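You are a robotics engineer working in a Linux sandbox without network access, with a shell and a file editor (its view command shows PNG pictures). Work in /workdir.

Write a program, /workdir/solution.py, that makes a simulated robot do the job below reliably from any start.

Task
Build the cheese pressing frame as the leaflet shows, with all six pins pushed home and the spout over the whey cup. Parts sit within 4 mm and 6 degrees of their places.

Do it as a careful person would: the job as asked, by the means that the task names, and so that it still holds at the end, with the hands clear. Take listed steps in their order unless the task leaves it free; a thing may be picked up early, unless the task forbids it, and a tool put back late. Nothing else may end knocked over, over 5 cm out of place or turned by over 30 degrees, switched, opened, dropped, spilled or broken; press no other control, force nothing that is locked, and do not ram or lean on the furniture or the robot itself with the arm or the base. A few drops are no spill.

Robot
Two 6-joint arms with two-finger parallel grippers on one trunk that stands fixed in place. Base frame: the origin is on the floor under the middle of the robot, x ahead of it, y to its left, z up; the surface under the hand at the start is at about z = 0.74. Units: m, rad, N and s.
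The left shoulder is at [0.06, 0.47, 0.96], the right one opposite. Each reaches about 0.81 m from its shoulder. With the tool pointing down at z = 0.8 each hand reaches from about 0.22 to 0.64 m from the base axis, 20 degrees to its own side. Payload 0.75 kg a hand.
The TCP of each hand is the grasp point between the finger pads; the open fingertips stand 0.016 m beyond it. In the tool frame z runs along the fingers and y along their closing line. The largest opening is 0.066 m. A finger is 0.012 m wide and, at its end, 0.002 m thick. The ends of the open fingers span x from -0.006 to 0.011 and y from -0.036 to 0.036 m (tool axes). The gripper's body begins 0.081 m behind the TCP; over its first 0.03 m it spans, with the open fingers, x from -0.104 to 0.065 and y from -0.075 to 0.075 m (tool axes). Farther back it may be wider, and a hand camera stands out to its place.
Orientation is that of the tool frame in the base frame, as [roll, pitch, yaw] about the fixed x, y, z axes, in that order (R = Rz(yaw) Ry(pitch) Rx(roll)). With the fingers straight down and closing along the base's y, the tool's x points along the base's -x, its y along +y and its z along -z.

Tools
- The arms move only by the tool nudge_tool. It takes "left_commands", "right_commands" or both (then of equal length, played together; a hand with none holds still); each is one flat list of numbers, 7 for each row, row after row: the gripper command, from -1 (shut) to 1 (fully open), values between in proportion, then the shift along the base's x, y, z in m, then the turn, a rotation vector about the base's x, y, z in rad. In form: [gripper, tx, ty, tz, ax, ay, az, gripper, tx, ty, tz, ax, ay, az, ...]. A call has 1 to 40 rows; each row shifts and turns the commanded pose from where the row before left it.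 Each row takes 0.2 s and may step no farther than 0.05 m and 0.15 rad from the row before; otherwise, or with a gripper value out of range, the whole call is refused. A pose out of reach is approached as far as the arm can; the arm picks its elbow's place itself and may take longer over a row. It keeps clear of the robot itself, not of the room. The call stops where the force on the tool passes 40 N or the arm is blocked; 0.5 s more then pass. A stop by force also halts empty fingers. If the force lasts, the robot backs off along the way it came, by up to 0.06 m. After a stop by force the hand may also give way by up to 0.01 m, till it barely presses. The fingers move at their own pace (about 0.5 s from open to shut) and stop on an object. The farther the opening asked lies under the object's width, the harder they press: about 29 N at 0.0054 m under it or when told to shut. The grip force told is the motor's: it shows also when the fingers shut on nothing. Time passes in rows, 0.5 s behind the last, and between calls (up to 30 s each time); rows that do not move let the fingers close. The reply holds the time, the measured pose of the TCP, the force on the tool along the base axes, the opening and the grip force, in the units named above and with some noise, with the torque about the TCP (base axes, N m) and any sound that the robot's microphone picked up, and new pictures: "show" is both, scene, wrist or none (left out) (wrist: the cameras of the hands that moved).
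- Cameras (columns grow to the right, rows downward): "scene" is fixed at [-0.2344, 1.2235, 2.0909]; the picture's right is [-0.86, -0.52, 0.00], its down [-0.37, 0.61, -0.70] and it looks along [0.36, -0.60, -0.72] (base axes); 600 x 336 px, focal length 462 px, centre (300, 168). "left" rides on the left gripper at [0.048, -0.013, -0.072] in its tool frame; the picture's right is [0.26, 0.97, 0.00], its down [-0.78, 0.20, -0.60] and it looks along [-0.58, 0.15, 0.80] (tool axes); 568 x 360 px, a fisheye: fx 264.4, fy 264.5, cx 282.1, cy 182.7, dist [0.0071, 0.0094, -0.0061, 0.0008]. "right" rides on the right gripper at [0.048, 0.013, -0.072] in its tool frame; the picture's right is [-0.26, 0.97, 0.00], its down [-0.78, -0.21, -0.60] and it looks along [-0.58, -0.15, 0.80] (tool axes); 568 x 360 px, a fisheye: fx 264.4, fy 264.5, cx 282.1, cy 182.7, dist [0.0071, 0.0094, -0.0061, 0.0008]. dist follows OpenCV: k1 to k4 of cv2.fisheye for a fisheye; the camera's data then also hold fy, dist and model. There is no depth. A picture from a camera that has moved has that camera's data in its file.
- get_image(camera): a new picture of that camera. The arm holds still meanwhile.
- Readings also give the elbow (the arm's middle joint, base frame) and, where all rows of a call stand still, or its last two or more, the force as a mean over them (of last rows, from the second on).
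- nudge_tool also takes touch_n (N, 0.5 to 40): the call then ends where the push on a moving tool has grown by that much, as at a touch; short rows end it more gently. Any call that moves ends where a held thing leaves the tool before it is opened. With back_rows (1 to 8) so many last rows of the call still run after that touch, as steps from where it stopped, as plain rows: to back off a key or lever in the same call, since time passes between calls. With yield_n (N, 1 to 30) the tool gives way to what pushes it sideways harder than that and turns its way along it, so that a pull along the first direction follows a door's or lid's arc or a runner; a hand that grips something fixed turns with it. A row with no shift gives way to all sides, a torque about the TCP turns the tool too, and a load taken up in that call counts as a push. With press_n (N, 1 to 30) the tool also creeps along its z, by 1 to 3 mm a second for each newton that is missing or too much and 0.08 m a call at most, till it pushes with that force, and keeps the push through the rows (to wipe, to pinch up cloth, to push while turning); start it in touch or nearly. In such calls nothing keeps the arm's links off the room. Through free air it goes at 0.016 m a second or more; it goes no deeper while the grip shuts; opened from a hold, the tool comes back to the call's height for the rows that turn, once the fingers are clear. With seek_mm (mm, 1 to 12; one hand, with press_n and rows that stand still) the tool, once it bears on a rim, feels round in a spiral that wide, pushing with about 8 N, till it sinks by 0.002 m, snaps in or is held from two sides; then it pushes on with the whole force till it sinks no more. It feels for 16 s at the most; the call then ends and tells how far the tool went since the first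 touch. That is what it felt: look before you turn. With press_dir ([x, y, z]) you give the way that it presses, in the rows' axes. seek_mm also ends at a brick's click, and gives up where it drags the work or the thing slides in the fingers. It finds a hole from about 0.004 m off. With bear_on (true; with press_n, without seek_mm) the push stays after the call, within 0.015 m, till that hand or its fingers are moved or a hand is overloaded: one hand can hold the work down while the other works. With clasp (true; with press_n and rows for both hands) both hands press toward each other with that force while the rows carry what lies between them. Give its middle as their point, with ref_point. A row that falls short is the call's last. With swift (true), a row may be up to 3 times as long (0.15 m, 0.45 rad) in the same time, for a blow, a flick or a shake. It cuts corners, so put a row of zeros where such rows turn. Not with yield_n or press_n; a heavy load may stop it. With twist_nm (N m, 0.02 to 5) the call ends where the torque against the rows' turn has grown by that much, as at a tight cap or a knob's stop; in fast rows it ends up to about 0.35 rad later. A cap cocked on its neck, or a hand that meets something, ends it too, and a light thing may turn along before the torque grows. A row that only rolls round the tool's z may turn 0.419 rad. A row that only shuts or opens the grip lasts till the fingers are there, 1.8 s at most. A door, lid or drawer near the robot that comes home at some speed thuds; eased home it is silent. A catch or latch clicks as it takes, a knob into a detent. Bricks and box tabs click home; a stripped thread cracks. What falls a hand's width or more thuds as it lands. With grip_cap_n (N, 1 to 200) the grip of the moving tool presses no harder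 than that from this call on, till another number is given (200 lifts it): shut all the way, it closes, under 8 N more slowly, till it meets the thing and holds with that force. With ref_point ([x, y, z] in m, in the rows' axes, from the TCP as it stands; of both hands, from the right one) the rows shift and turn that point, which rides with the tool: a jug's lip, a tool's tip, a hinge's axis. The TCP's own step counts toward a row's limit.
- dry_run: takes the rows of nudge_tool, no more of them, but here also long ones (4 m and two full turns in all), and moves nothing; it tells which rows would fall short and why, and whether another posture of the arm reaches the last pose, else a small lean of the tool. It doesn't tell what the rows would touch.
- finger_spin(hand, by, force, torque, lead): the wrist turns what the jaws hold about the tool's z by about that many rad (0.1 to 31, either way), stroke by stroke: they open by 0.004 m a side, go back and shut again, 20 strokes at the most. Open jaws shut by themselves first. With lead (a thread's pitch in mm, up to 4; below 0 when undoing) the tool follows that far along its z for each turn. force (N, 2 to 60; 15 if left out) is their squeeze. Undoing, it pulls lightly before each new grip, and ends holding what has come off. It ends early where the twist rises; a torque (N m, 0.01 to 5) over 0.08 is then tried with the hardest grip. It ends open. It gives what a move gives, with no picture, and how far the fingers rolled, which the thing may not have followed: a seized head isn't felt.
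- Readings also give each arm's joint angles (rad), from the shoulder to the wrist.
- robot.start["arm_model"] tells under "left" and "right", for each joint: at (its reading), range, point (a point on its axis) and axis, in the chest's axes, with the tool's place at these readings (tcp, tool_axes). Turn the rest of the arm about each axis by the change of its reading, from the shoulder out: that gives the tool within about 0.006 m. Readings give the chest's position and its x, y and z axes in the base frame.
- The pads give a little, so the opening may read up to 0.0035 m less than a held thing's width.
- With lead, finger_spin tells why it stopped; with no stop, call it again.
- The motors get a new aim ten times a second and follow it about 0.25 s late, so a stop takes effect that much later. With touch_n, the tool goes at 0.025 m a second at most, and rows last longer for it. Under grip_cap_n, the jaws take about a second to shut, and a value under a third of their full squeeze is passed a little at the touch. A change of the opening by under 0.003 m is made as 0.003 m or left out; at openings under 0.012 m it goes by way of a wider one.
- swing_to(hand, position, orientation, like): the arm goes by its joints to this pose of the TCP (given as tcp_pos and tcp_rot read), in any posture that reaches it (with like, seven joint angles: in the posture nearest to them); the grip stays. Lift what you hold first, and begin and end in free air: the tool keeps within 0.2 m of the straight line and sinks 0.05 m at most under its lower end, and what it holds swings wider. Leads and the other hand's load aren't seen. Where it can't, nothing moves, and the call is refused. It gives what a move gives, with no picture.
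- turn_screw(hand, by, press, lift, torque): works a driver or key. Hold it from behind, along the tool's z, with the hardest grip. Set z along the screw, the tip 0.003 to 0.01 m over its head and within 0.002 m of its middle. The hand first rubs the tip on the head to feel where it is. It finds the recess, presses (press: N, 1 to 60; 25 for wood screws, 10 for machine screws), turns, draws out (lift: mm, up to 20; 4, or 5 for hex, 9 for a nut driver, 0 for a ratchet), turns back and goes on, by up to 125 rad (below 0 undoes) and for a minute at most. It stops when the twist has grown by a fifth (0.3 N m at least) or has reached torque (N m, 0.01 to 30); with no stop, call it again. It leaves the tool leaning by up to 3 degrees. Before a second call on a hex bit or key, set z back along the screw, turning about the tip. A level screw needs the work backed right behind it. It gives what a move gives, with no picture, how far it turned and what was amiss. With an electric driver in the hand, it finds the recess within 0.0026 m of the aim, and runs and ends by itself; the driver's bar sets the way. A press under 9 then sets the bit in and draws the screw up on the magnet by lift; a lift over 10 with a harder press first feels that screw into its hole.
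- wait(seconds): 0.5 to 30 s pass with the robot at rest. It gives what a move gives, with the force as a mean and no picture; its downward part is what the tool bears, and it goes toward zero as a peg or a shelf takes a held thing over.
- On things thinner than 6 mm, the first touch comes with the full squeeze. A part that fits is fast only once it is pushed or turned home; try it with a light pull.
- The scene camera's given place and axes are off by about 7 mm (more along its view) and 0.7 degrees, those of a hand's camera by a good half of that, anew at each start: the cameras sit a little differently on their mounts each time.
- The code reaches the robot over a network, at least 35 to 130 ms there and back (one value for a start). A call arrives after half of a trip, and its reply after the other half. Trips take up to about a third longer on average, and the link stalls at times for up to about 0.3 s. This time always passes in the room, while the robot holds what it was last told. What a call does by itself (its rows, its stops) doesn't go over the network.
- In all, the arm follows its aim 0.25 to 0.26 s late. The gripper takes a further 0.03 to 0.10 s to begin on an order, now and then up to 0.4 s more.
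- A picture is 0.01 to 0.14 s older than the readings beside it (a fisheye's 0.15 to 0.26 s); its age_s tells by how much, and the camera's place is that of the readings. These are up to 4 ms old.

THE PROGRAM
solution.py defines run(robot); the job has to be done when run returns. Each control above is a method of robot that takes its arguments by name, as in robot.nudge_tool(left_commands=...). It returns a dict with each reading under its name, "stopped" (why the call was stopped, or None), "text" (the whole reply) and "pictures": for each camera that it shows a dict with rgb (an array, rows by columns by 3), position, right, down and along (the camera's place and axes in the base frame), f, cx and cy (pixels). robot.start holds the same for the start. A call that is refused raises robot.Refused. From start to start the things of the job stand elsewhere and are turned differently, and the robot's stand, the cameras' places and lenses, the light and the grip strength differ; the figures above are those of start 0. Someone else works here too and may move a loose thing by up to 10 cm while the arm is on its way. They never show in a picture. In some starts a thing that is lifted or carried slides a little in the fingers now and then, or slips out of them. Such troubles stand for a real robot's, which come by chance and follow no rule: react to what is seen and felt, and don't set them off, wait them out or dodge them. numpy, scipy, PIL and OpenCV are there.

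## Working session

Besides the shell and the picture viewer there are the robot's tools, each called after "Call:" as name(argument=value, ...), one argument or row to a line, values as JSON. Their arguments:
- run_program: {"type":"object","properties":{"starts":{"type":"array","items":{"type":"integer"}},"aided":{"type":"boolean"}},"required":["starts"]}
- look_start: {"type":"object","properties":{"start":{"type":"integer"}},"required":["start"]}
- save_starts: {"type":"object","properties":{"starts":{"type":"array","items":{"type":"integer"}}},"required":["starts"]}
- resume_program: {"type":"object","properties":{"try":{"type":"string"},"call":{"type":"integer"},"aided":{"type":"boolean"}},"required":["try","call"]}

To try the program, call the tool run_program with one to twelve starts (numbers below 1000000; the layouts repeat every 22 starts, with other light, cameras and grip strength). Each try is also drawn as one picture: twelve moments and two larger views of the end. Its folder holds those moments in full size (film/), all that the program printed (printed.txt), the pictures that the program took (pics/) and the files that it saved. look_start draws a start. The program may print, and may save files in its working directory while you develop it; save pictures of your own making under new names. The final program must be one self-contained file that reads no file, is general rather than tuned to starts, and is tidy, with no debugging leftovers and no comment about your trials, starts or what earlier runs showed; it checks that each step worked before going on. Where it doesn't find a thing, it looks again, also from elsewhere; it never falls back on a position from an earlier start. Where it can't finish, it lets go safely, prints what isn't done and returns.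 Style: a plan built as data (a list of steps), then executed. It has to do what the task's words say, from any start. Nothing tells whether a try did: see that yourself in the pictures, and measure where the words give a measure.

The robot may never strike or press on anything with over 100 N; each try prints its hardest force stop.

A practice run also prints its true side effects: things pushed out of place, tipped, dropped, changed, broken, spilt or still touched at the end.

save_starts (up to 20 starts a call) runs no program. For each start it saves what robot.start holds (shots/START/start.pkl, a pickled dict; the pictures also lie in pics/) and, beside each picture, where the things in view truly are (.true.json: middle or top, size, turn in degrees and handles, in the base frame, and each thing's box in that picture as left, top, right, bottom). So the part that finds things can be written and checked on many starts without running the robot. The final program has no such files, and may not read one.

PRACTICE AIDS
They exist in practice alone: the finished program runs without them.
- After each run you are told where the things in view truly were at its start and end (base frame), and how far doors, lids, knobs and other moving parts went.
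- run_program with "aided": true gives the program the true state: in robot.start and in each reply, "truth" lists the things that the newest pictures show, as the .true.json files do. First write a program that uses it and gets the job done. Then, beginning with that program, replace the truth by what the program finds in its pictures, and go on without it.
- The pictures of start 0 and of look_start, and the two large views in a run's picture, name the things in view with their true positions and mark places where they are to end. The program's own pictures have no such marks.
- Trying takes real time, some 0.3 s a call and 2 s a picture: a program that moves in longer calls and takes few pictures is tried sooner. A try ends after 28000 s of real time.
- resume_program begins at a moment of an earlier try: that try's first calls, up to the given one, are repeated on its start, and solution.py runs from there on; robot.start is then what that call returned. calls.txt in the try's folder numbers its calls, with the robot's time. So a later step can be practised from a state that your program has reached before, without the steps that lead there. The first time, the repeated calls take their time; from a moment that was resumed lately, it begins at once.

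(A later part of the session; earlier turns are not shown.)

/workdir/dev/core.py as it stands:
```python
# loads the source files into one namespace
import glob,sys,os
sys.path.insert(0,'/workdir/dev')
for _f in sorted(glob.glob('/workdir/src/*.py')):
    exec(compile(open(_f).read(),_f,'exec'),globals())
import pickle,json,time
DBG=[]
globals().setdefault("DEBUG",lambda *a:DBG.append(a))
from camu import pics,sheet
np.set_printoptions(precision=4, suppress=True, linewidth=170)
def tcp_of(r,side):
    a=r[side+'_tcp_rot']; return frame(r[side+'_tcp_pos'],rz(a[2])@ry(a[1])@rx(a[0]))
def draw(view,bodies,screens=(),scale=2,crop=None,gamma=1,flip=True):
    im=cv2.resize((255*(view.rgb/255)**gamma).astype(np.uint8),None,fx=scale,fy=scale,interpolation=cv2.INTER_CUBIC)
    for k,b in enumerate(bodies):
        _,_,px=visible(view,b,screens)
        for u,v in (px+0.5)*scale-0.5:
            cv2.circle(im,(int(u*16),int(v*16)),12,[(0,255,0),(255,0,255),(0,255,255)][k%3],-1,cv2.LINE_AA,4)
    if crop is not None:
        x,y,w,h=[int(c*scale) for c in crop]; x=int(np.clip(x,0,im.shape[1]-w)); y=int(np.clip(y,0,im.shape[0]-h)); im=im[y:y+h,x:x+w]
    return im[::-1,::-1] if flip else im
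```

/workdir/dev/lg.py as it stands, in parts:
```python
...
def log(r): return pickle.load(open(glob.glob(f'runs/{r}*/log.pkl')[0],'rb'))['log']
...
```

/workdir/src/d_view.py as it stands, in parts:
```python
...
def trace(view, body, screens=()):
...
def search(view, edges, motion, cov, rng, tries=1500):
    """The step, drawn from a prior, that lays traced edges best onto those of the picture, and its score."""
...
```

View /workdir/v/a.png

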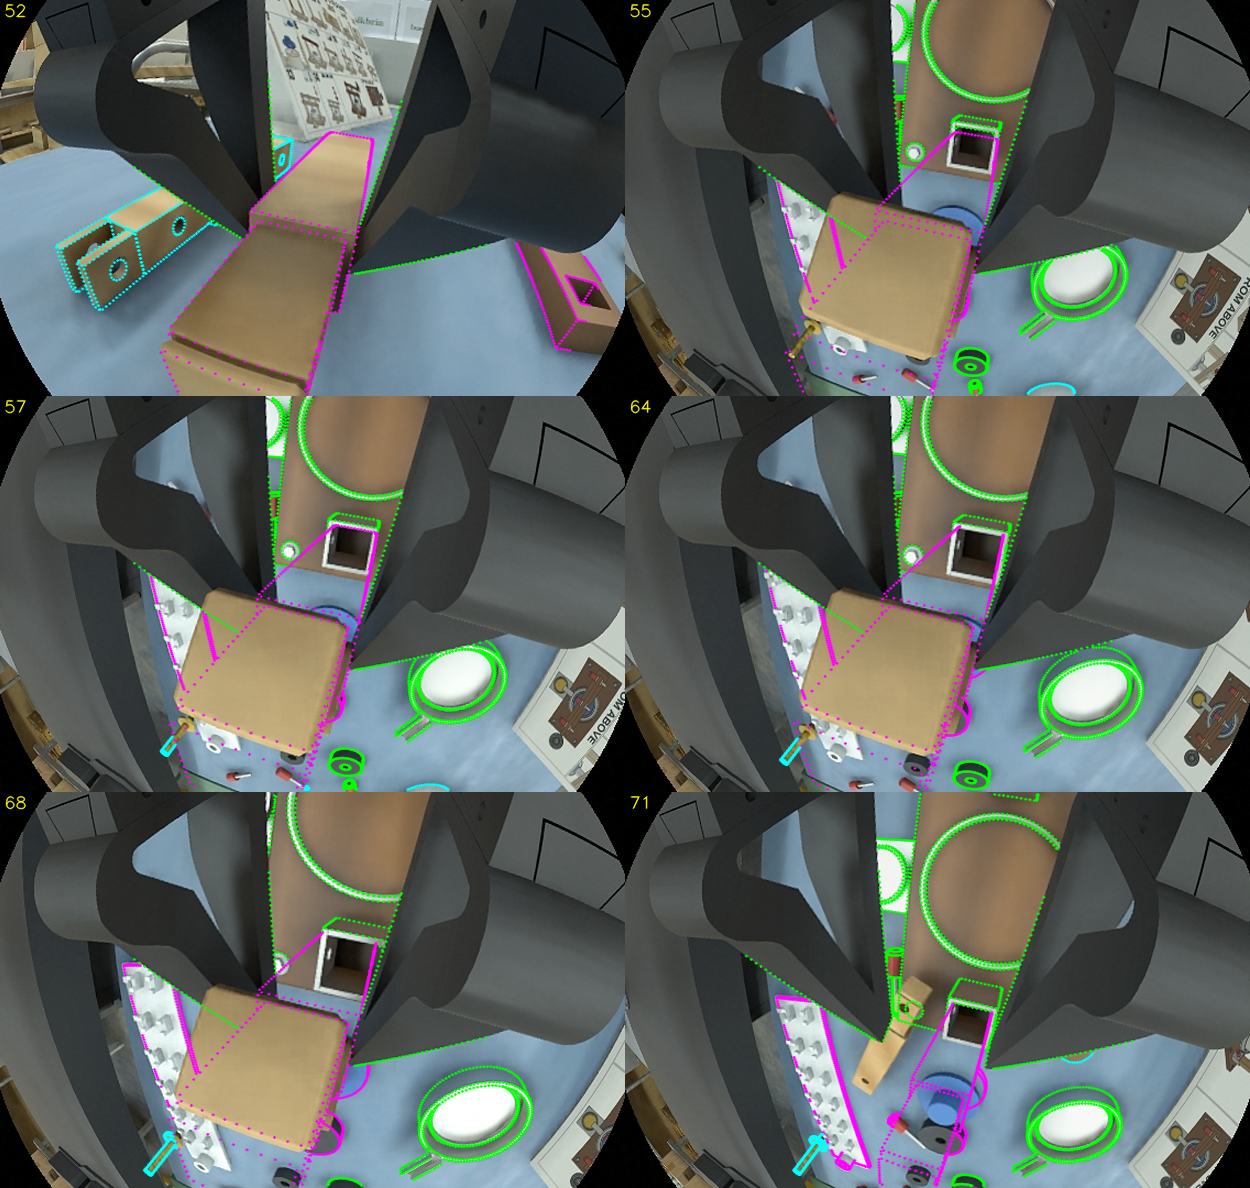

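```bash
cd /workdir && cat src/h_finder.py
```

```text
# ---------------------------------------------------------------- finding things

# Colours as warmth, greenness and lightness (logarithms; the table sets the white balance): means and spreads.
COLOURS = {
    "white": ((0.0, 0.01, 0.3), (0.14, 0.07, 0.45)), "brown": ((0.53, 0.025, -0.3), (0.24, 0.06, 0.55)),
    "pale": ((0.5, 0.1, 0.05), (0.24, 0.07, 0.3)), "cheese": ((0.4, 0.14, 0.15), (0.25, 0.1, 0.4)),
    "blue": ((-0.8, 0.0, -0.2), (0.24, 0.08, 0.42)), "yellow": ((0.88, 0.3, -0.4), (0.35, 0.14, 0.5)),
    "dark": ((-0.02, 0.01, -0.7), (0.14, 0.06, 0.35)), "red": ((0.87, -0.32, -0.25), (0.3, 0.14, 0.45)),
}
LYING = np.array([[0, 0, 1.0], [1, 0, 0], [0, 1, 0]])


def scattered(features, count):
    """Indices of rows that lie far apart."""
    chosen, apart = [], np.full(len(features), np.inf)
    for _ in range(min(count, len(features))):
        chosen.append(int(np.argmax(apart)))
        apart = np.minimum(apart, np.linalg.norm(features - features[chosen[-1]], axis=1))
    return chosen


class Kind:
    """How a kind of thing looks, and how it lies on the table."""

    def __init__(self, name, colour, sweep, rotation=np.eye(3), count=1, coloured=lambda x, y, z: True):
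        """The sweep is the range of turns on the table, in degrees, that a search has to try."""
        self.name, self.shape, self.colour, self.sweep, self.count = name, SHAPES[name], colour, sweep * DEG, count
        low, high = self.shape.bounds
        points = np.random.default_rng(0).uniform(low - 9 * MM, high + 9 * MM, (12000, 3))
        depth, painted = self.shape.distance(points), coloured(*points.T / MM)
        core, halo = points[painted & (depth < -1.2 * MM)], points[painted & (depth > 5 * MM) & (depth < 9 * MM)]
        self.core, self.halo = core[:40], halo[scattered(halo, 80)]
        turned = self.shape.skeleton @ rotation.T
        middle = (turned.min(0) + turned.max(0)) / 2
        self.resting = frame([-middle[0], -middle[1], -turned[:, 2].min()], rotation)

    def at(self, x, y, yaw):
        return frame([x, y, TABLE], rz(yaw)) @ self.resting

    def stencil(self):
        """Some of the level edges that show from above when it lies: their points and headings."""
        eye = carry(inverse(self.resting), [0.01, 0.02, 3.0])
        points, tangents = self.shape.edges(eye)
        keep = ~self.shape.hides(eye, points + self.resting[2, :3] * 0.6 * MM)
        points, tangents = carry(self.resting, points), tangents @ self.resting[:3, :3].T
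        keep &= (np.abs(tangents[:, 2]) < 0.4) & (points[:, 2] > 0.5 * MM) & (points[:, 2] < 0.07)
        points, headings = points[keep], np.arctan2(tangents[keep, 1], tangents[keep, 0])
        chosen = scattered(np.column_stack([points, 0.01 * np.cos(2 * headings), 0.01 * np.sin(2 * headings)]), 48)
        return points[chosen], headings[chosen]

    def yaws(self):
        reach = np.linalg.norm(self.stencil[0][:, :2], axis=1).max()
        count = max(1, int(self.sweep / min(0.006 / reach, 12 * DEG)))
        return (np.arange(count) / count - 0.5) * self.sweep

    def doubt(self, wide):
        """How far its pose may differ from a supposed one on the table. Pins and the peg may lie on other things."""
        height, tilt = {"pin": (6 * MM, 10 * DEG), "peg": (3 * MM, 0.5 * DEG)}.get(self.name, (0.3 * MM, 0.3 * DEG))
        return spread([wide, wide, height], [tilt, tilt, wide / MM * DEG])


KINDS = {kind.name: kind for kind in (
    Kind("base", "brown", 120, coloured=lambda x, y, z: (z < 18) & (x > -64)),
    Kind("pin rest", "white", 180), Kind("guide bar", "brown", 180), Kind("lever", "brown", 360),
    Kind("tall post", "pale", 360, LYING), Kind("short post", "pale", 360, LYING), Kind("plunger", "white", 360, LYING),
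    Kind("dish", "white", 360), Kind("mould", "cheese", 0, coloured=lambda x, y, z: (z > 34) & (np.hypot(x, y) < 18)),
    Kind("follower", "blue", 0), Kind("cup", "yellow", 0), Kind("peg", "yellow", 0), Kind("large weight", "dark", 0),
    Kind("middling weight", "dark", 0), Kind("small weight", "dark", 0),
    Kind("pin", "red", 360, count=6, coloured=lambda x, y, z: x < -2),
)}
TOPPLED = Kind("peg", "yellow", 360, ry(8.9 * DEG) @ LYING)


class Overhead:
    """A view laid flat at a few levels, telling how near each cell is to an edge of each heading."""

    CELL, HEADINGS, BORDER = 3 * MM, 12, 56
    LEVELS = np.array([5, 11, 18, 27, 40, 58]) * MM

    def __init__(self, shot):
        self.shot, self.view = shot, shot.view
        centre = self.view.pose[:2, 3] + 0.3 * self.view.pose[:2, 2]
        self.xs, self.ys = (np.arange(max(c - 0.38, low), min(c + 0.38, high), self.CELL)
                            for c, low, high in zip(centre, (0.1, -0.75), (0.95, 0.8)))
        self.grid = np.stack(np.meshgrid(self.xs, self.ys, [TABLE], indexing="ij"), -1)[:, :, 0]
        self.pixels = [self.view.project(self.grid + EZ * level) for level in self.LEVELS]
        self.nearness, self.likeness = functools.cache(self._nearness), functools.cache(self._likeness)

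    def _nearness(self, level):
        view, pixels = self.view, self.pixels[level]
        along_x, along_y = np.gradient(pixels, axis=(0, 1))
        area = np.abs(along_x[..., 0] * along_y[..., 1] - along_x[..., 1] * along_y[..., 0])
        distances = view.lookup(view.chamfer().transpose(1, 2, 0), pixels)
        maps = []
        for angle in np.arange(self.HEADINGS) * np.pi / self.HEADINGS:
            tangent = np.cos(angle) * along_x + np.sin(angle) * along_y
            bins = np.rint(np.arctan2(tangent[..., :1], -tangent[..., 1:]) / np.pi * View.BINS).astype(int) % View.BINS
            width = np.maximum(0.8 * area / (np.linalg.norm(tangent, axis=-1) + 1e-9), 1.1)
            maps.append(np.exp(-0.5 * (np.take_along_axis(distances, bins, 2)[..., 0] / width) ** 2))
        maps = np.array(maps, np.float32)
        return np.pad((maps - 0.5 * maps.mean(0)) * view.shows(pixels), ((0, 0), (self.BORDER,) * 2, (self.BORDER,) * 2))

    def _likeness(self, level, colour):
        pixels = self.pixels[level]
        return np.pad((self.shot.likeness(pixels, colour) * self.view.shows(pixels)).astype(np.float32), self.BORDER)

    def propose(self, kind, count):
        """The best few poses for a kind of thing lying on the table."""
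        (points, headings), core = kind.stencil, carry(kind.resting, kind.core[:16])
        levels, core_levels = (np.abs(p[:, 2:] - self.LEVELS).argmin(1) for p in (points, core))
        rows, columns = self.grid.shape[:2]
        best, best_yaw = np.zeros((rows, columns), np.float32), np.zeros((rows, columns))
        for yaw in kind.yaws():
            cells, core_cells = (np.rint(p @ rz(yaw)[:2].T / self.CELL).astype(int) + self.BORDER for p in (points, core))
            bins = np.rint((headings + yaw) / np.pi * self.HEADINGS).astype(int) % self.HEADINGS
            edge = sum(self.nearness(level)[k, i:i + rows, j:j + columns] for level, k, (i, j) in zip(levels, bins, cells))
            fill = sum(self.likeness(level, kind.colour)[i:i + rows, j:j + columns] for level, (i, j) in zip(core_levels, core_cells))
            score = edge / len(points) * np.minimum(fill / len(core) / 0.4, 1)
            best_yaw[score > best] = yaw
            np.maximum(best, score, out=best)
        for _ in range(count):
            i, j = np.unravel_index(np.argmax(best), best.shape)
            if best[i, j] < 0.18:
                return
            best[max(i - 3, 0):i + 4, max(j - 3, 0):j + 4] = 0
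            yield kind.at(self.xs[i], self.ys[j], best_yaw[i, j])


@dataclass(eq=False)
class Candidate:
    """A thing that a picture seems to show."""
    kind: Kind
    start: np.ndarray
    found: Fit
    whole: float
    merit: float

    @property
    def pose(self):
        return nudged(self.start, self.found.step)


class Shot:
    """A picture of a hand's camera, taken at the pose that the belief holds, and what can be learned from it."""

    def __init__(self, belief, side, picture):
        self.belief, self.side, self.view = belief, side, View(picture)
        limb = belief.limbs[side]
        self.open = self.view.free.copy()
        self._mask_fingers()
        red, green, blue = np.log(self.view.smooth + 10).transpose(2, 0, 1)
        self.tones = np.dstack([red - blue, green - (red + blue) / 2, (red + green + blue) / 3])
        table = (self.beyond > 0) & (red - blue < -0.12) & (np.abs(self.tones[..., 1]) < 0.12) & (blue > 4.5)
        self.clipped = self.view.smooth.max(2) > 247
        if table.sum() > 6000:
            limb.table_tone[2] = np.median(self.tones[table, 2])
        if (table & ~self.clipped).sum() > 6000:
            limb.table_tone[:2] = np.median(self.tones[table & ~self.clipped, :2], axis=0)
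        self.tones -= (limb.table_tone - (-0.31, 0.03, 0)) * (0.6, 0.6, 1)

    def _mask_fingers(self):
        limb, view = self.belief.limbs[self.side], self.view
        view.pose = limb.mount
        grid = np.stack(np.meshgrid(np.arange(0.5, view.width, 2), np.arange(0.5, view.height, 2)), -1)
        eye = limb.mount[:3, 3]
        hidden = finger_shape(limb.gap).hides(eye, eye + 0.2 * view.rays(grid.reshape(-1, 2)), 0.6 * MM)
        hidden = cv2.resize(hidden.reshape(grid.shape[:2]).astype(np.uint8), (view.width, view.height))
        self.beyond = self.open & (1 - hidden)
        self.refresh()

    def refresh(self, thing=None):
        """Brings the view up to the belief. Only a thing in this hand can lie in front of the fingers."""
        self.view.pose = self.belief.camera(self.side)
        self.view.free = self.open if thing is not None and thing.holder == self.side else self.beyond

    def screens(self, but=None):
        belief = self.belief
        bodies = [Body(thing.shape, belief.pose(thing)) for thing in belief.things if thing is not but and not thing.lost]
        if but is not None and but.holder == self.side:
            bodies.append(belief.hand_bodies(self.side)[0])
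        return bodies + belief.hand_bodies(other_side(self.side)) + belief.table.fixtures

    def likeness(self, pixels, colour):
        """How well pixels match a colour. Overexposed ones may be paler."""
        (mean, wide), tones = np.array(COLOURS[colour]), self.view.lookup(self.tones, pixels)
        plain, pale = ((((tones - mean * fade) / wide) ** 2).sum(-1) for fade in (1, np.array([0.5, 0.7, 1])))
        return np.exp(-0.5 * np.where(self.view.lookup(self.clipped, pixels), np.minimum(plain, pale), plain))

    def well_placed(self, thing_pose, shape):
        """Whether the camera is near enough to a thing, and high enough over it, to judge what it is."""
        ray = self.view.pose[:3, 3] - carry(thing_pose, shape.ball[0])
        return np.linalg.norm(ray) < 0.46 and unit(ray)[2] > 0.72

    def _in_sight(self, points, screens, margin=0.0):
        seen, eye = self.view.shows(self.view.project(points)), self.view.pose[:3, 3]
        for screen in screens:
            into = inverse(screen.pose)
            seen &= ~screen.shape.hides(carry(into, eye), carry(into, points), margin)
        return seen

    def colouring(self, kind, pose, screens):
        """How much of the thing is in sight, how well that has its colour, and how much the colour spills over."""
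        body = Body(kind.shape, pose)
        screens = in_the_way(self.view, body, screens)
        core, halo = carry(pose, kind.core), carry(pose, kind.halo)
        seen = self._in_sight(core, screens)
        fill = self.likeness(self.view.project(core[seen]), kind.colour).mean() if seen.any() else 0.0
        whole = min(seen.mean(), self.view.shows(self.view.project(carry(pose, kind.shape.skeleton))).mean())
        beside = self._in_sight(2 * halo - self.view.pose[:3, 3], screens + [body], 3 * MM)
        spill = np.sort(self.likeness(self.view.project(halo[beside]), kind.colour))[-3:].mean() if beside.any() else 0.0
        return whole, fill, spill

    def map_table(self):
        """Notes where the picture shows the bare table."""
        table = self.belief.table
        self.refresh()
        pixels = self.view.project(table.grid)
        warmth, greenness, lightness = self.view.lookup(self.tones, pixels).transpose(2, 0, 1)
        near = self.view.shows(pixels) & (np.linalg.norm(table.grid - self.view.pose[:3, 3], axis=2) < 0.6)
        table.seen |= near
        table.bare |= near & (warmth < -0.13) & (np.abs(greenness - 0.02) < 0.08) & (lightness > -0.4)
        for base in self.belief.of_kind("base"):
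            table.place_fixtures(base.pose[:3, 3])

    def calibrate(self):
        """Finds the camera's place on the hand from the edges of the fingers."""
        belief, limb = self.belief, self.belief.limbs[self.side]
        self.view.free = self.open
        slopes = belief.tool_slopes(self.side) - belief.camera_slopes(self.side, limb.tool()[:3, 3])
        found = fit(self.view, belief.hand_bodies(self.side)[0], belief.doubt(slopes), [], belief.rng)
        if found and found.agreement > 0.6:
            belief.absorb(slopes, found.information, found.pull, spread(0.3 * MM, 0.4 * DEG))
        self._mask_fingers()

    def learn(self, thing, found):
        belief, pose = self.belief, self.belief.pose(thing)
        origin, middle = pose[:3, 3], carry(pose, found.middle)
        floor = (1.5 if thing.kind == "pin rest" else 0.05) * MM + 0.0012 * np.linalg.norm(middle - self.view.pose[:3, 3])
        back = leverage(middle, origin)
        belief.absorb(belief.slopes(thing) - belief.camera_slopes(self.side, origin), found.information, found.pull,
                      back @ spread(floor, floor / thing.shape.ball[1]) @ back.T)
        thing.sightings += 1

    def track(self, thing, slack=None):
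        """Fits a known thing, if need be with some slack, and learns from it. True if it shows, False if it should but does not."""
        belief, pose, kind = self.belief, self.belief.pose(thing), KINDS[thing.kind]
        self.refresh(thing)
        prior = belief.doubt(belief.slopes(thing) - belief.camera_slopes(self.side, pose[:3, 3]))
        loose = not (thing.holder or thing.fitted or thing.kind == "base")
        slacks = [np.zeros((6, 6))] + ([slack] * 2 if slack is not None else [kind.doubt(4 * MM)] * loose)
        screens, fits, verdict = self.screens(thing), [], None
        for slack in slacks:
            found = fit(self.view, Body(thing.shape, pose), prior + slack, screens, belief.rng)
            if found is None or found.extent < 12:
                break
            whole, fill, _ = self.colouring(kind, nudged(pose, found.step), screens)
            surprise = found.step @ np.linalg.solve(prior + slack, found.step)
            if found.weakest > 0.3 and surprise < 40 and (fill > 0.08 or whole < 0.3 or found.agreement > 0.78 or not loose):
                fits.append((found.agreement - 0.06 * slack.any(), found, slack))
            verdict = False if whole >= 0.8 or loose and found.extent > 60 and found.agreement < 0.22 else None
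            if fits and fits[-1][0] > 0.62 or loose and verdict is None:
                break
        merit, found, slack = max(fits, key=lambda one: one[0], default=(0, None, None))
        if merit < (0.46 if thing.holder or len(slacks) > 2 else 0.54):
            return verdict
        belief.loosen(thing, slack)
        self.learn(thing, found)
        return True

    def track_all(self, slacks):
        """Fits all things, the large and sure ones first, and returns what track() says of each."""
        things = [thing for thing in self.belief.things if not thing.lost]
        things.sort(key=lambda thing: (thing.kind != "base", thing in slacks, -thing.shape.ball[1]))
        return {thing: self.track(thing, slacks.get(thing)) for thing in things}

    def candidates(self, overhead, kind):
        belief, screens = self.belief, self.screens()
        for pose in overhead.propose(kind, 2 * kind.count + 1):
            if belief.occupied(kind.name, pose):
                continue
            camera = belief.doubt(belief.camera_slopes(self.side, pose[:3, 3]))
            found = fit(self.view, Body(kind.shape, pose), camera + kind.doubt(30 * MM), screens, belief.rng,
                        camera + kind.doubt(2.5 * MM))
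            if found and found.extent > 14:
                whole, fill, spill = self.colouring(kind, nudged(pose, found.step), screens)
                merit = found.agreement - 1.5 * max(0.62 - found.weakest, 0) - max(0.45 - fill, 0) - 0.25 * max(spill - 0.4, 0) * (kind.name not in FIXED)
                yield Candidate(kind, pose, found, whole, merit)

    def discover(self, names, merit=0.66, whole=0.96):
        """Looks for missing things of these kinds and adds those that show clearly."""
        belief = self.belief
        self.refresh()
        kinds = [kind for kind in (*KINDS.values(), TOPPLED) if kind.name in names and belief.missing(kind.name)]
        overhead = Overhead(self) if kinds else None
        found = [one for kind in kinds for one in self.candidates(overhead, kind)]
        claimed = []
        for one in sorted(found, key=lambda one: -(one.merit - 0.5) * one.found.extent):
            name = one.kind.name
            if one.merit < merit - 0.08 or not belief.missing(name) or belief.occupied(name, one.pose, claimed):
                continue
            plain = one.whole >= whole and self.well_placed(one.pose, one.kind.shape)
            if one.merit > merit and (one.whole > 0.6 if name in FIXED else plain):
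                thing = belief.add(name, one.start, one.kind.doubt(30 * MM))
                self.learn(thing, one.found)
            else:
                claimed.append(Body(one.kind.shape, one.pose))
                belief.hints.append(one)
        self.refresh()
```

```bash
cd /workdir && cat > dev/heldstat.py <<'E'
from lg import *
import re,collections
tot=collections.Counter()
for f in sorted(glob.glob('runs/0[3-9]*/trace.txt')):
    r=f.split('/')[1]
    if int(r[:3])<45: continue
    kind=None; prev=''
    for l in open(f):
        m=re.match(r'\d+\s+take (.*?) (left|right)',l)
        if m: kind=m.group(1)
        m=re.search(r'held:(\w+).*dheld \[(.*?)\]',l)
        if m:
            v=np.array(m.group(2).split(),float); tot[kind,m.group(1)]+=1
            if m.group(1)!='True' and kind!='pin' or (np.abs(v[3:]).max()>4.5 or np.abs(v[:3]).max()>5) and 'travel' in prev: print(r,l.split()[0],kind,m.group(1),v if m.group(1)=='True' else '','after',prev.split()[1])
        if 'held thing left' in l and 'SETBACK' in l: print(r,l.split()[0],kind,'SLIPPED OUT')
        prev=l
print(sorted(tot.items(),key=str))
E
cd dev && python heldstat.py 2>&1 | cut -c1-1500 | tail -90
```

```text
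046_start89 284 dish SLIPPED OUT
048_start89 721 lever True [-2.6  0.2  2.5 -0.5 -6.7  0.1] after travel_to
049_start89 933 pin True [-0.3 -0.   1.   4.9 -2.7 -0.1] after travel_to
049_start89 1137 middling weight True [-3.  -0.   8.   0.1 -1.6  0.1] after travel_to
050_start50 541 plunger SLIPPED OUT
061_start60 121 large weight True [-0.6 -0.1  0.1  0.1 -4.9 -0. ] after travel_to
063_start82 156 pin True [-2.2  1.5  5.7 -0.5  0.3  1.6] after travel_to
063_start82 160 pin True [ 2.2 -1.7 -6.1  1.   0.  -1.5] after travel_to
063_start82 328 mould SLIPPED OUT
063_start82 590 plunger True [ 5.5 -0.9  7.8  0.1  5.2  0.4] after travel_to
064_start70 534 lever True [-5.3  5.5 13.2 -0.5 -5.8  2.2] after travel_to
064_start70 626 lever None  after slide
065_start62 290 dish SLIPPED OUT
066_start104 61 short post True [ 3.4 -0.1  7.1  0.1  4.4  0.1] after travel_to
067_start66 318 dish SLIPPED OUT
067_start66 766 pin True [-0.9 -1.   3.8 -0.9 11.7  3.1] after travel_to
068_start49 55 short post False  after travel_to
068_start49 68 short post False  after slide
068_start51 896 large weight True [-0.1 -0.1  5.8  0.  -1.5  0.1] after travel_to
[(('cup', 'True'), 72), (('dish', 'True'), 100), (('follower', 'True'), 66), (('guide bar', 'True'), 115), (('large weight', 'True'), 68), (('lever', 'None'), 1), (('lever', 'True'), 195), (('middling weight', 'True'), 55), (('mould', 'True'), 83), (('peg', 'True'), 61), (('pin', 'True'), 357), (('plunger', 'True'), 63), (('short post', 'False'), 2), (('short post', 'True'), 69), (('small weight', 'True'), 54), (('tall post', 'True'), 79)]
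```

```bash
cd /workdir/dev && python - <<'E'
from lg import *
L=log('068_start49')
for e in L:
    if e['kind']=='nudge_tool' and 50<=e['call']<=56:
        r=e['r']; print(e['call'],len(e['kw']['left_commands'])//7,r.get('clock'),r['left_tcp_pos'],r['left_wrist_force'],r['left_finger_gap'],r['left_grip_force'],{k:v for k,v in r.items() if 'sound' in k or k=='stopped'})
E
ls ../runs/068_start49 ../runs/068_start49/film; sed -n 50,58p ../runs/068_start49/calls.txt | cut -c1-200
```

```text
50 3 136.3 [0.5454, 0.5889, 0.7641] [2.0, 1.0, 4.3] 0.0253 30.9 {'stopped': None}
51 7 138.3 [0.5451, 0.589, 0.7891] [7.9, 3.9, -5.6] 0.0253 30.9 {'stopped': None}
53 30 145.3 [0.4705, 0.162, 0.9171] [6.7, -2.1, -3.1] 0.0251 31.2 {'stopped': None}
54 7 147.3 [0.4447, 0.1289, 0.9292] [6.5, -2.2, -3.9] 0.0251 31.0 {'stopped': None}
56 4 149.2 [0.4439, 0.1304, 0.9205] [0.3, -1.1, 2.2] 0.0251 31.0 {'stopped': None}
../runs/068_start49:
calls.txt
film
film.png
log.pkl
pics
printed.txt
solution.py
trace.txt

../runs/068_start49/film:
00_0s.png
01_30s.png
02_63s.png
03_101s.png
04_132s.png
05_171s.png
06_226s.png
07_293s.png
08_375s.png
09_476s.png
10_589s.png
11_712s.png
50 136.3 s nudge_tool
51 138.3 s nudge_tool
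52 138.5 s get_image
53 145.3 s nudge_tool
54 147.3 s nudge_tool
55 147.4 s get_image
56 149.2 s nudge_tool
57 149.4 s get_image
58 151.0 s nudge_tool
```

```bash
cd /workdir && cat src/d_view.py src/c_hand.py
```

```text
# ---------------------------------------------------------------- pictures

class View:
    """A picture with its lens, the supposed pose of its camera, and the edges found in it."""

    BINS = 8

    def __init__(self, picture):
        self.rgb = np.asarray(picture["rgb"])[..., :3].astype(np.float32)
        self.height, self.width = self.rgb.shape[:2]
        self.focal = np.array([picture["f"], picture.get("fy", picture["f"])], float)
        self.centre = np.array([picture["cx"], picture["cy"]], float)
        self.dist = np.array(picture["dist"], float) if picture.get("model") == "fisheye" else None
        u, _, v = np.linalg.svd(np.array([picture["right"], picture["down"], picture["along"]], float).T)
        self.pose = frame(picture["position"], u @ v)
        self.smooth = cv2.GaussianBlur(self.rgb, (0, 0), 0.6)
        self.free = np.zeros((self.height, self.width), np.uint8)
        self.free[2:-2, 2:-2] = 1
        if self.dist is not None:
            rows, columns = np.indices(self.free.shape)
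            self.free[np.hypot(columns - self.centre[0], rows - self.centre[1]) > 0.48 * self.width] = 0
        self._chamfer = None

    def pixels(self, points):
        """Pixel positions of points given in the camera's frame."""
        points = np.asarray(points, float)
        if self.dist is None:
            return points[..., :2] / np.maximum(points[..., 2:], 1e-6) * self.focal + self.centre
        r = np.hypot(points[..., 0], points[..., 1]) + 1e-12
        angle = np.arctan2(r, points[..., 2])
        square, (a, b, c, d) = np.minimum(angle ** 2, 2.0), self.dist
        bent = angle * (1 + square * (a + square * (b + square * (c + square * d))))
        return points[..., :2] * (bent / r)[..., None] * self.focal + self.centre

    def project(self, points):
        return self.pixels(carry(inverse(self.pose), points))

    def rays(self, pixels):
        flat = (np.asarray(pixels, float) - self.centre) / self.focal
        r = np.linalg.norm(flat, axis=-1, keepdims=True) + 1e-12
        angle = np.arctan(r)
        if self.dist is not None:
            angle, (a, b, c, d) = r, self.dist
            for _ in range(6):
                square = angle ** 2
                angle = r / (1 + square * (a + square * (b + square * (c + square * d))))
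        return np.concatenate([flat / r * np.sin(angle), np.cos(angle)], -1) @ self.pose[:3, :3].T

    def on_level(self, pixels, z):
        rays = self.rays(pixels)
        return self.pose[:3, 3] + rays * ((z - self.pose[2, 3]) / np.minimum(rays[..., 2:], -1e-3))

    def lookup(self, image, pixels):
        index = np.rint(pixels).astype(int)
        return image[np.clip(index[..., 1], 0, self.height - 1), np.clip(index[..., 0], 0, self.width - 1)]

    def shows(self, pixels):
        return self.lookup(self.free, pixels) > 0

    def chamfer(self):
        """For each direction of an edge's normal, the distance of every pixel to such an edge."""
        if self._chamfer is None:
            soft = cv2.GaussianBlur(self.rgb, (0, 0), 1.0)
            gx, gy = cv2.Sobel(soft, -1, 1, 0) / 8, cv2.Sobel(soft, -1, 0, 1) / 8
            xx, yy, xy = (gx * gx).sum(2), (gy * gy).sum(2), (gx * gy).sum(2)
            angle = np.arctan2(2 * xy, xx - yy) / 2
            size = 16 * np.sqrt((xx + yy + np.hypot(xx - yy, 2 * xy)) / 2)
            edge = cv2.Canny((size * np.cos(angle)).astype(np.int16), (size * np.sin(angle)).astype(np.int16),
                             16 * 3.0, 16 * 6.0, L2gradient=True) > 0
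            maps = []
            for k in range(self.BINS):
                fits = np.abs(wrap(2 * (angle - k * np.pi / self.BINS))) < 2 * 22 * DEG
                maps.append(cv2.distanceTransform(1 - (edge & fits).astype(np.uint8), cv2.DIST_L2, 5))
            self._chamfer = np.array(maps)
        return self._chamfer

    def edge_offsets(self, pixels, normals, reach):
        """Along each normal, the offset of the likeliest edge within about the reach, and its strength."""
        steps = np.arange(-np.ceil(2 * reach + 2), np.ceil(2 * reach + 2) + 0.25, 0.5)
        tangents = normals[:, ::-1] * [1, -1]
        profile = 0
        for aside in (-1.2, 0, 1.2):
            at = ((pixels + aside * tangents)[:, None] + steps[:, None] * normals[:, None]).astype(np.float32)
            profile = profile + cv2.remap(self.smooth, at[..., 0], at[..., 1], cv2.INTER_CUBIC,
                                          borderMode=cv2.BORDER_REPLICATE) / 3
        slope = np.linalg.norm(profile[:, 2:] - profile[:, :-2], axis=2)
        left, middle, right = slope[:, :-2], slope[:, 1:-1], slope[:, 2:]
        offsets = steps[2:-2] + 0.25 * np.clip((right - left) / (2 * middle - left - right + 1e-6), -1, 1)
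        strength = np.where((middle >= left) & (middle > right), middle ** 2 / (middle ** 2 + 7.0 ** 2), 0)
        best = np.argmax(strength * np.sqrt(middle) * np.exp(-0.5 * (offsets / reach) ** 2), axis=1)
        index = np.arange(len(pixels))
        return offsets[index, best], strength[index, best]


@dataclass(eq=False)
class Body:
    """A shape at a pose in the base frame."""
    shape: Shape
    pose: np.ndarray


@dataclass
class Trace:
    """The visible edges of a body in a view."""
    points: np.ndarray      # in the body's frame
    pixels: np.ndarray
    normals: np.ndarray
    slopes: np.ndarray      # pixel motion for a motion of the point in the base frame
    weights: np.ndarray

    def motion(self, world, origin):
        """Pixel motion for a step (shift and turn about the origin) of the points."""
        return np.concatenate([self.slopes, np.cross((world - origin)[:, None], self.slopes)], axis=2)


def visible(view, body, screens=()):
    """Points, tangents and pixels of the body's edges that nothing hides from the camera."""
    eye = view.pose[:3, 3]
    own_eye = carry(inverse(body.pose), eye)
    points, tangents = body.shape.edges(own_eye)
    pixels = view.project(carry(body.pose, points))
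    keep = view.shows(pixels)
    keep[keep] = ~body.shape.hides(own_eye, points[keep])
    for screen in screens:
        if screen is not body and keep.any():
            to_screen = inverse(screen.pose)
            keep[keep] = ~screen.shape.hides(carry(to_screen, eye), carry(to_screen @ body.pose, points[keep]), 0.1 * MM)
    return points[keep], tangents[keep], pixels[keep]


def trace(view, body, screens=()):
    points, tangents, pixels = visible(view, body, screens)
    world = carry(body.pose, points)
    slopes = np.stack([view.project(world + 1e-5 * axis) - pixels for axis in np.eye(3)], axis=2) / 1e-5
    along = np.einsum("nij,nj->ni", slopes, tangents @ body.pose[:3, :3].T)
    normals = unit(along[:, ::-1] * [1, -1])
    weights = np.minimum(np.linalg.norm(along, axis=1) * body.shape.spacing * MM / 3, 1)
    if len(points) > 1:
        i, j = cKDTree(pixels).query_pairs(4.0, output_type="ndarray").T
        apart = np.abs(((pixels[i] - pixels[j]) * normals[i]).sum(1))
        crowded = (np.abs((normals[i] * normals[j]).sum(1)) > 0.95) & (apart > 0.5) & (apart < 2.5)
        weights[np.union1d(i[crowded], j[crowded])] *= 0.25
    return Trace(points, pixels, normals, slopes, weights)


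def search(view, edges, motion, cov, rng, tries=1500):
    """The step, drawn from a prior, that lays traced edges best onto those of the picture, and its score."""
    pick = rng.choice(len(edges.weights), min(220, len(edges.weights)), replace=False)
    pixels, motion, weights = edges.pixels[pick], motion[pick], edges.weights[pick] + 0.05
    bins = np.rint(np.arctan2(*edges.normals[pick].T[::-1]) / np.pi * View.BINS).astype(int) % View.BINS
    chamfer = view.chamfer()
    metric = np.einsum("nia,nib->ab", motion, motion) / len(pick)
    precision = np.linalg.inv(cov)
    width = max(np.sqrt(np.trace(metric @ cov)) / 3.5, 1.0)
    steps = rng.standard_normal((tries, len(cov))) @ np.linalg.cholesky(cov).T * 1.3
    steps[0] = 0
    while True:
        at = np.rint(pixels + np.einsum("nia,ha->hni", motion, steps, optimize=True)).astype(int)
        columns, rows = np.clip(at[..., 0], 0, view.width - 1), np.clip(at[..., 1], 0, view.height - 1)
        close = np.where(view.free[rows, columns] > 0, np.exp(-0.5 * (chamfer[bins, rows, columns] / width) ** 2), 0.3)
        scores = close @ weights / weights.sum() - 0.004 * ((steps @ precision) * steps).sum(1)
        order = np.argsort(-scores)
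        if width < 0.9:
            return steps[order[0]], scores[order[0]]
        best = steps[order[:tries // 40]]
        jitter = np.linalg.cholesky(np.linalg.inv(precision + 3 * metric / width ** 2))
        steps = np.vstack([best, best[rng.integers(len(best), size=tries // 2)]
                           + rng.standard_normal((tries // 2, len(cov))) @ jitter.T])
        width *= 0.72


def measure(view, edges, reach):
    """Offsets of the picture's edges from the traced ones, with weights that shut out stray matches."""
    offsets, strength = view.edge_offsets(edges.pixels, edges.normals, reach)
    return offsets, edges.weights * strength / (1 + (offsets / (0.6 * reach)) ** 2) ** 2


def agreement(view, edges, sections):
    """The share of the traced edges that the picture shows: over all, and in the worst section of the body."""
    offsets, strength = view.edge_offsets(edges.pixels, edges.normals, 1.0)
    shown = edges.weights * strength * np.exp(-0.5 * offsets ** 2)
    section = np.linalg.norm(edges.points[:, None] - sections, axis=2).argmin(1)
    share = shown.sum() / edges.weights.sum()
    return share, ((np.bincount(section, shown) + 1.5 * share) / (np.bincount(section, edges.weights) + 1.5)).min()


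@dataclass
class Fit:
    """How a body's edges fit a picture: the step to the best pose, and what the picture says about such steps."""
    step: np.ndarray
    information: np.ndarray
    pull: np.ndarray
    agreement: float
    weakest: float
    extent: float
    middle: np.ndarray      # of the edges in sight, in the body's frame


def in_the_way(view, body, bodies):
    """Those bodies that may stand between the camera and this one."""
    def cone(one):
        centre, radius = one.shape.ball
        ray = carry(one.pose, centre) - view.pose[:3, 3]
        length = np.linalg.norm(ray)
        return ray / length, np.arcsin(radius / length) if radius < length else np.pi, length - radius, length + radius

    ray, angle, _, far = cone(body)
    cones = [(other, *cone(other)) for other in bodies if other is not body]
    return [other for other, way, wide, near, _ in cones if near < far and np.arccos(np.clip(way @ ray, -1, 1)) < angle + wide]


def fit(view, body, prior, bodies, rng, doubt=None):
    """Fits a body whose pose has the given covariance. The search for it spans the doubt, if that is given."""
    screens = in_the_way(view, body, bodies)
    edges = trace(view, body, screens)
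    if edges.weights.sum() < 4:
        return None
    doubt = prior if doubt is None else doubt
    motion = edges.motion(carry(body.pose, edges.points), body.pose[:3, 3])
    blur = np.sqrt(np.einsum("nia,ab,nib->", motion, doubt, motion) / len(motion))
    step = search(view, edges, motion, doubt, rng, 3000 if blur > 15 else 1200)[0] if blur > 1.2 else np.zeros(6)
    precision = np.linalg.inv(prior)
    for reach in (2.5, 2.0, 1.5, 1.2, 1.2):
        pose = nudged(body.pose, step)
        edges = trace(view, Body(body.shape, pose), screens)
        if edges.weights.sum() < 4:
            return None
        offsets, weights = measure(view, edges, reach)
        slopes = np.einsum("ni,nia->na", edges.normals, edges.motion(carry(pose, edges.points), pose[:3, 3]))
        weighted = slopes.T * weights / 0.9 ** 2
        information, pull = weighted @ slopes, weighted @ (offsets + slopes @ step)
        step = np.linalg.solve(information + precision, pull)
    extent = edges.weights.sum()
    return Fit(step, information, pull, *agreement(view, edges, body.shape.sections), extent, edges.weights @ edges.points / extent)


# ---------------------------------------------------------------- the hand

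@functools.lru_cache(maxsize=64)
def _finger_shape(half_gap):
    shape = Shape(1.5)
    for sign in (1, -1):
        def at(x, y, z):
            return x, sign * (half_gap + y), z

        shape.line(at(-1.6, 0, 16), at(-18.3, 4.55, -31))
        shape.line(at(-1.6, 0, 16), at(8.1, 0, 16))
        shape.line(at(8.1, 2.5, 16), at(17.8, 22.3, -31))
        tip = [at(x, y, 16) for x in (-1.6, 8.1) for y in (0, 2.5)]
        neck = [at(x, y, -42) for x in (-22.2, 20.3) for y in (5.6, 26.9)]
        back = [at(x, y, z) for x, z in ((-29, -50), (-29, -58), (-21, -81), (21, -81)) for y in (6, 28)]
        shape.hull(tip + neck)
        shape.hull(neck + back)
        shape.tube(at(16, 5.8, -52.5), at(16, 29, -52.5), 12.5, ends=(False, False), sides=False)
    return shape


def finger_shape(gap):
    """Both fingers in the tool's frame."""
    return _finger_shape(round(gap / MM * 5) / 10)


def palm_shape():
    """The gripper's body, its camera and its bracket in the tool's frame."""
    shape = Shape()
    shape.solid(24, 75, -105, -78)
    shape.solid(14, 32, -95, -66, x=53)
    shape.solid(45, 30, -150, -95, x=20)
    shape.hull([(x, y, z) for x, z in ((-40, -95), (-113, -100), (-127, -120), (-110, -148), (-40, -148)) for y in (-27, 27)])
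    shape.solid(35, 31, -232, -105, x=-5)
    return shape


PALM = palm_shape()
```

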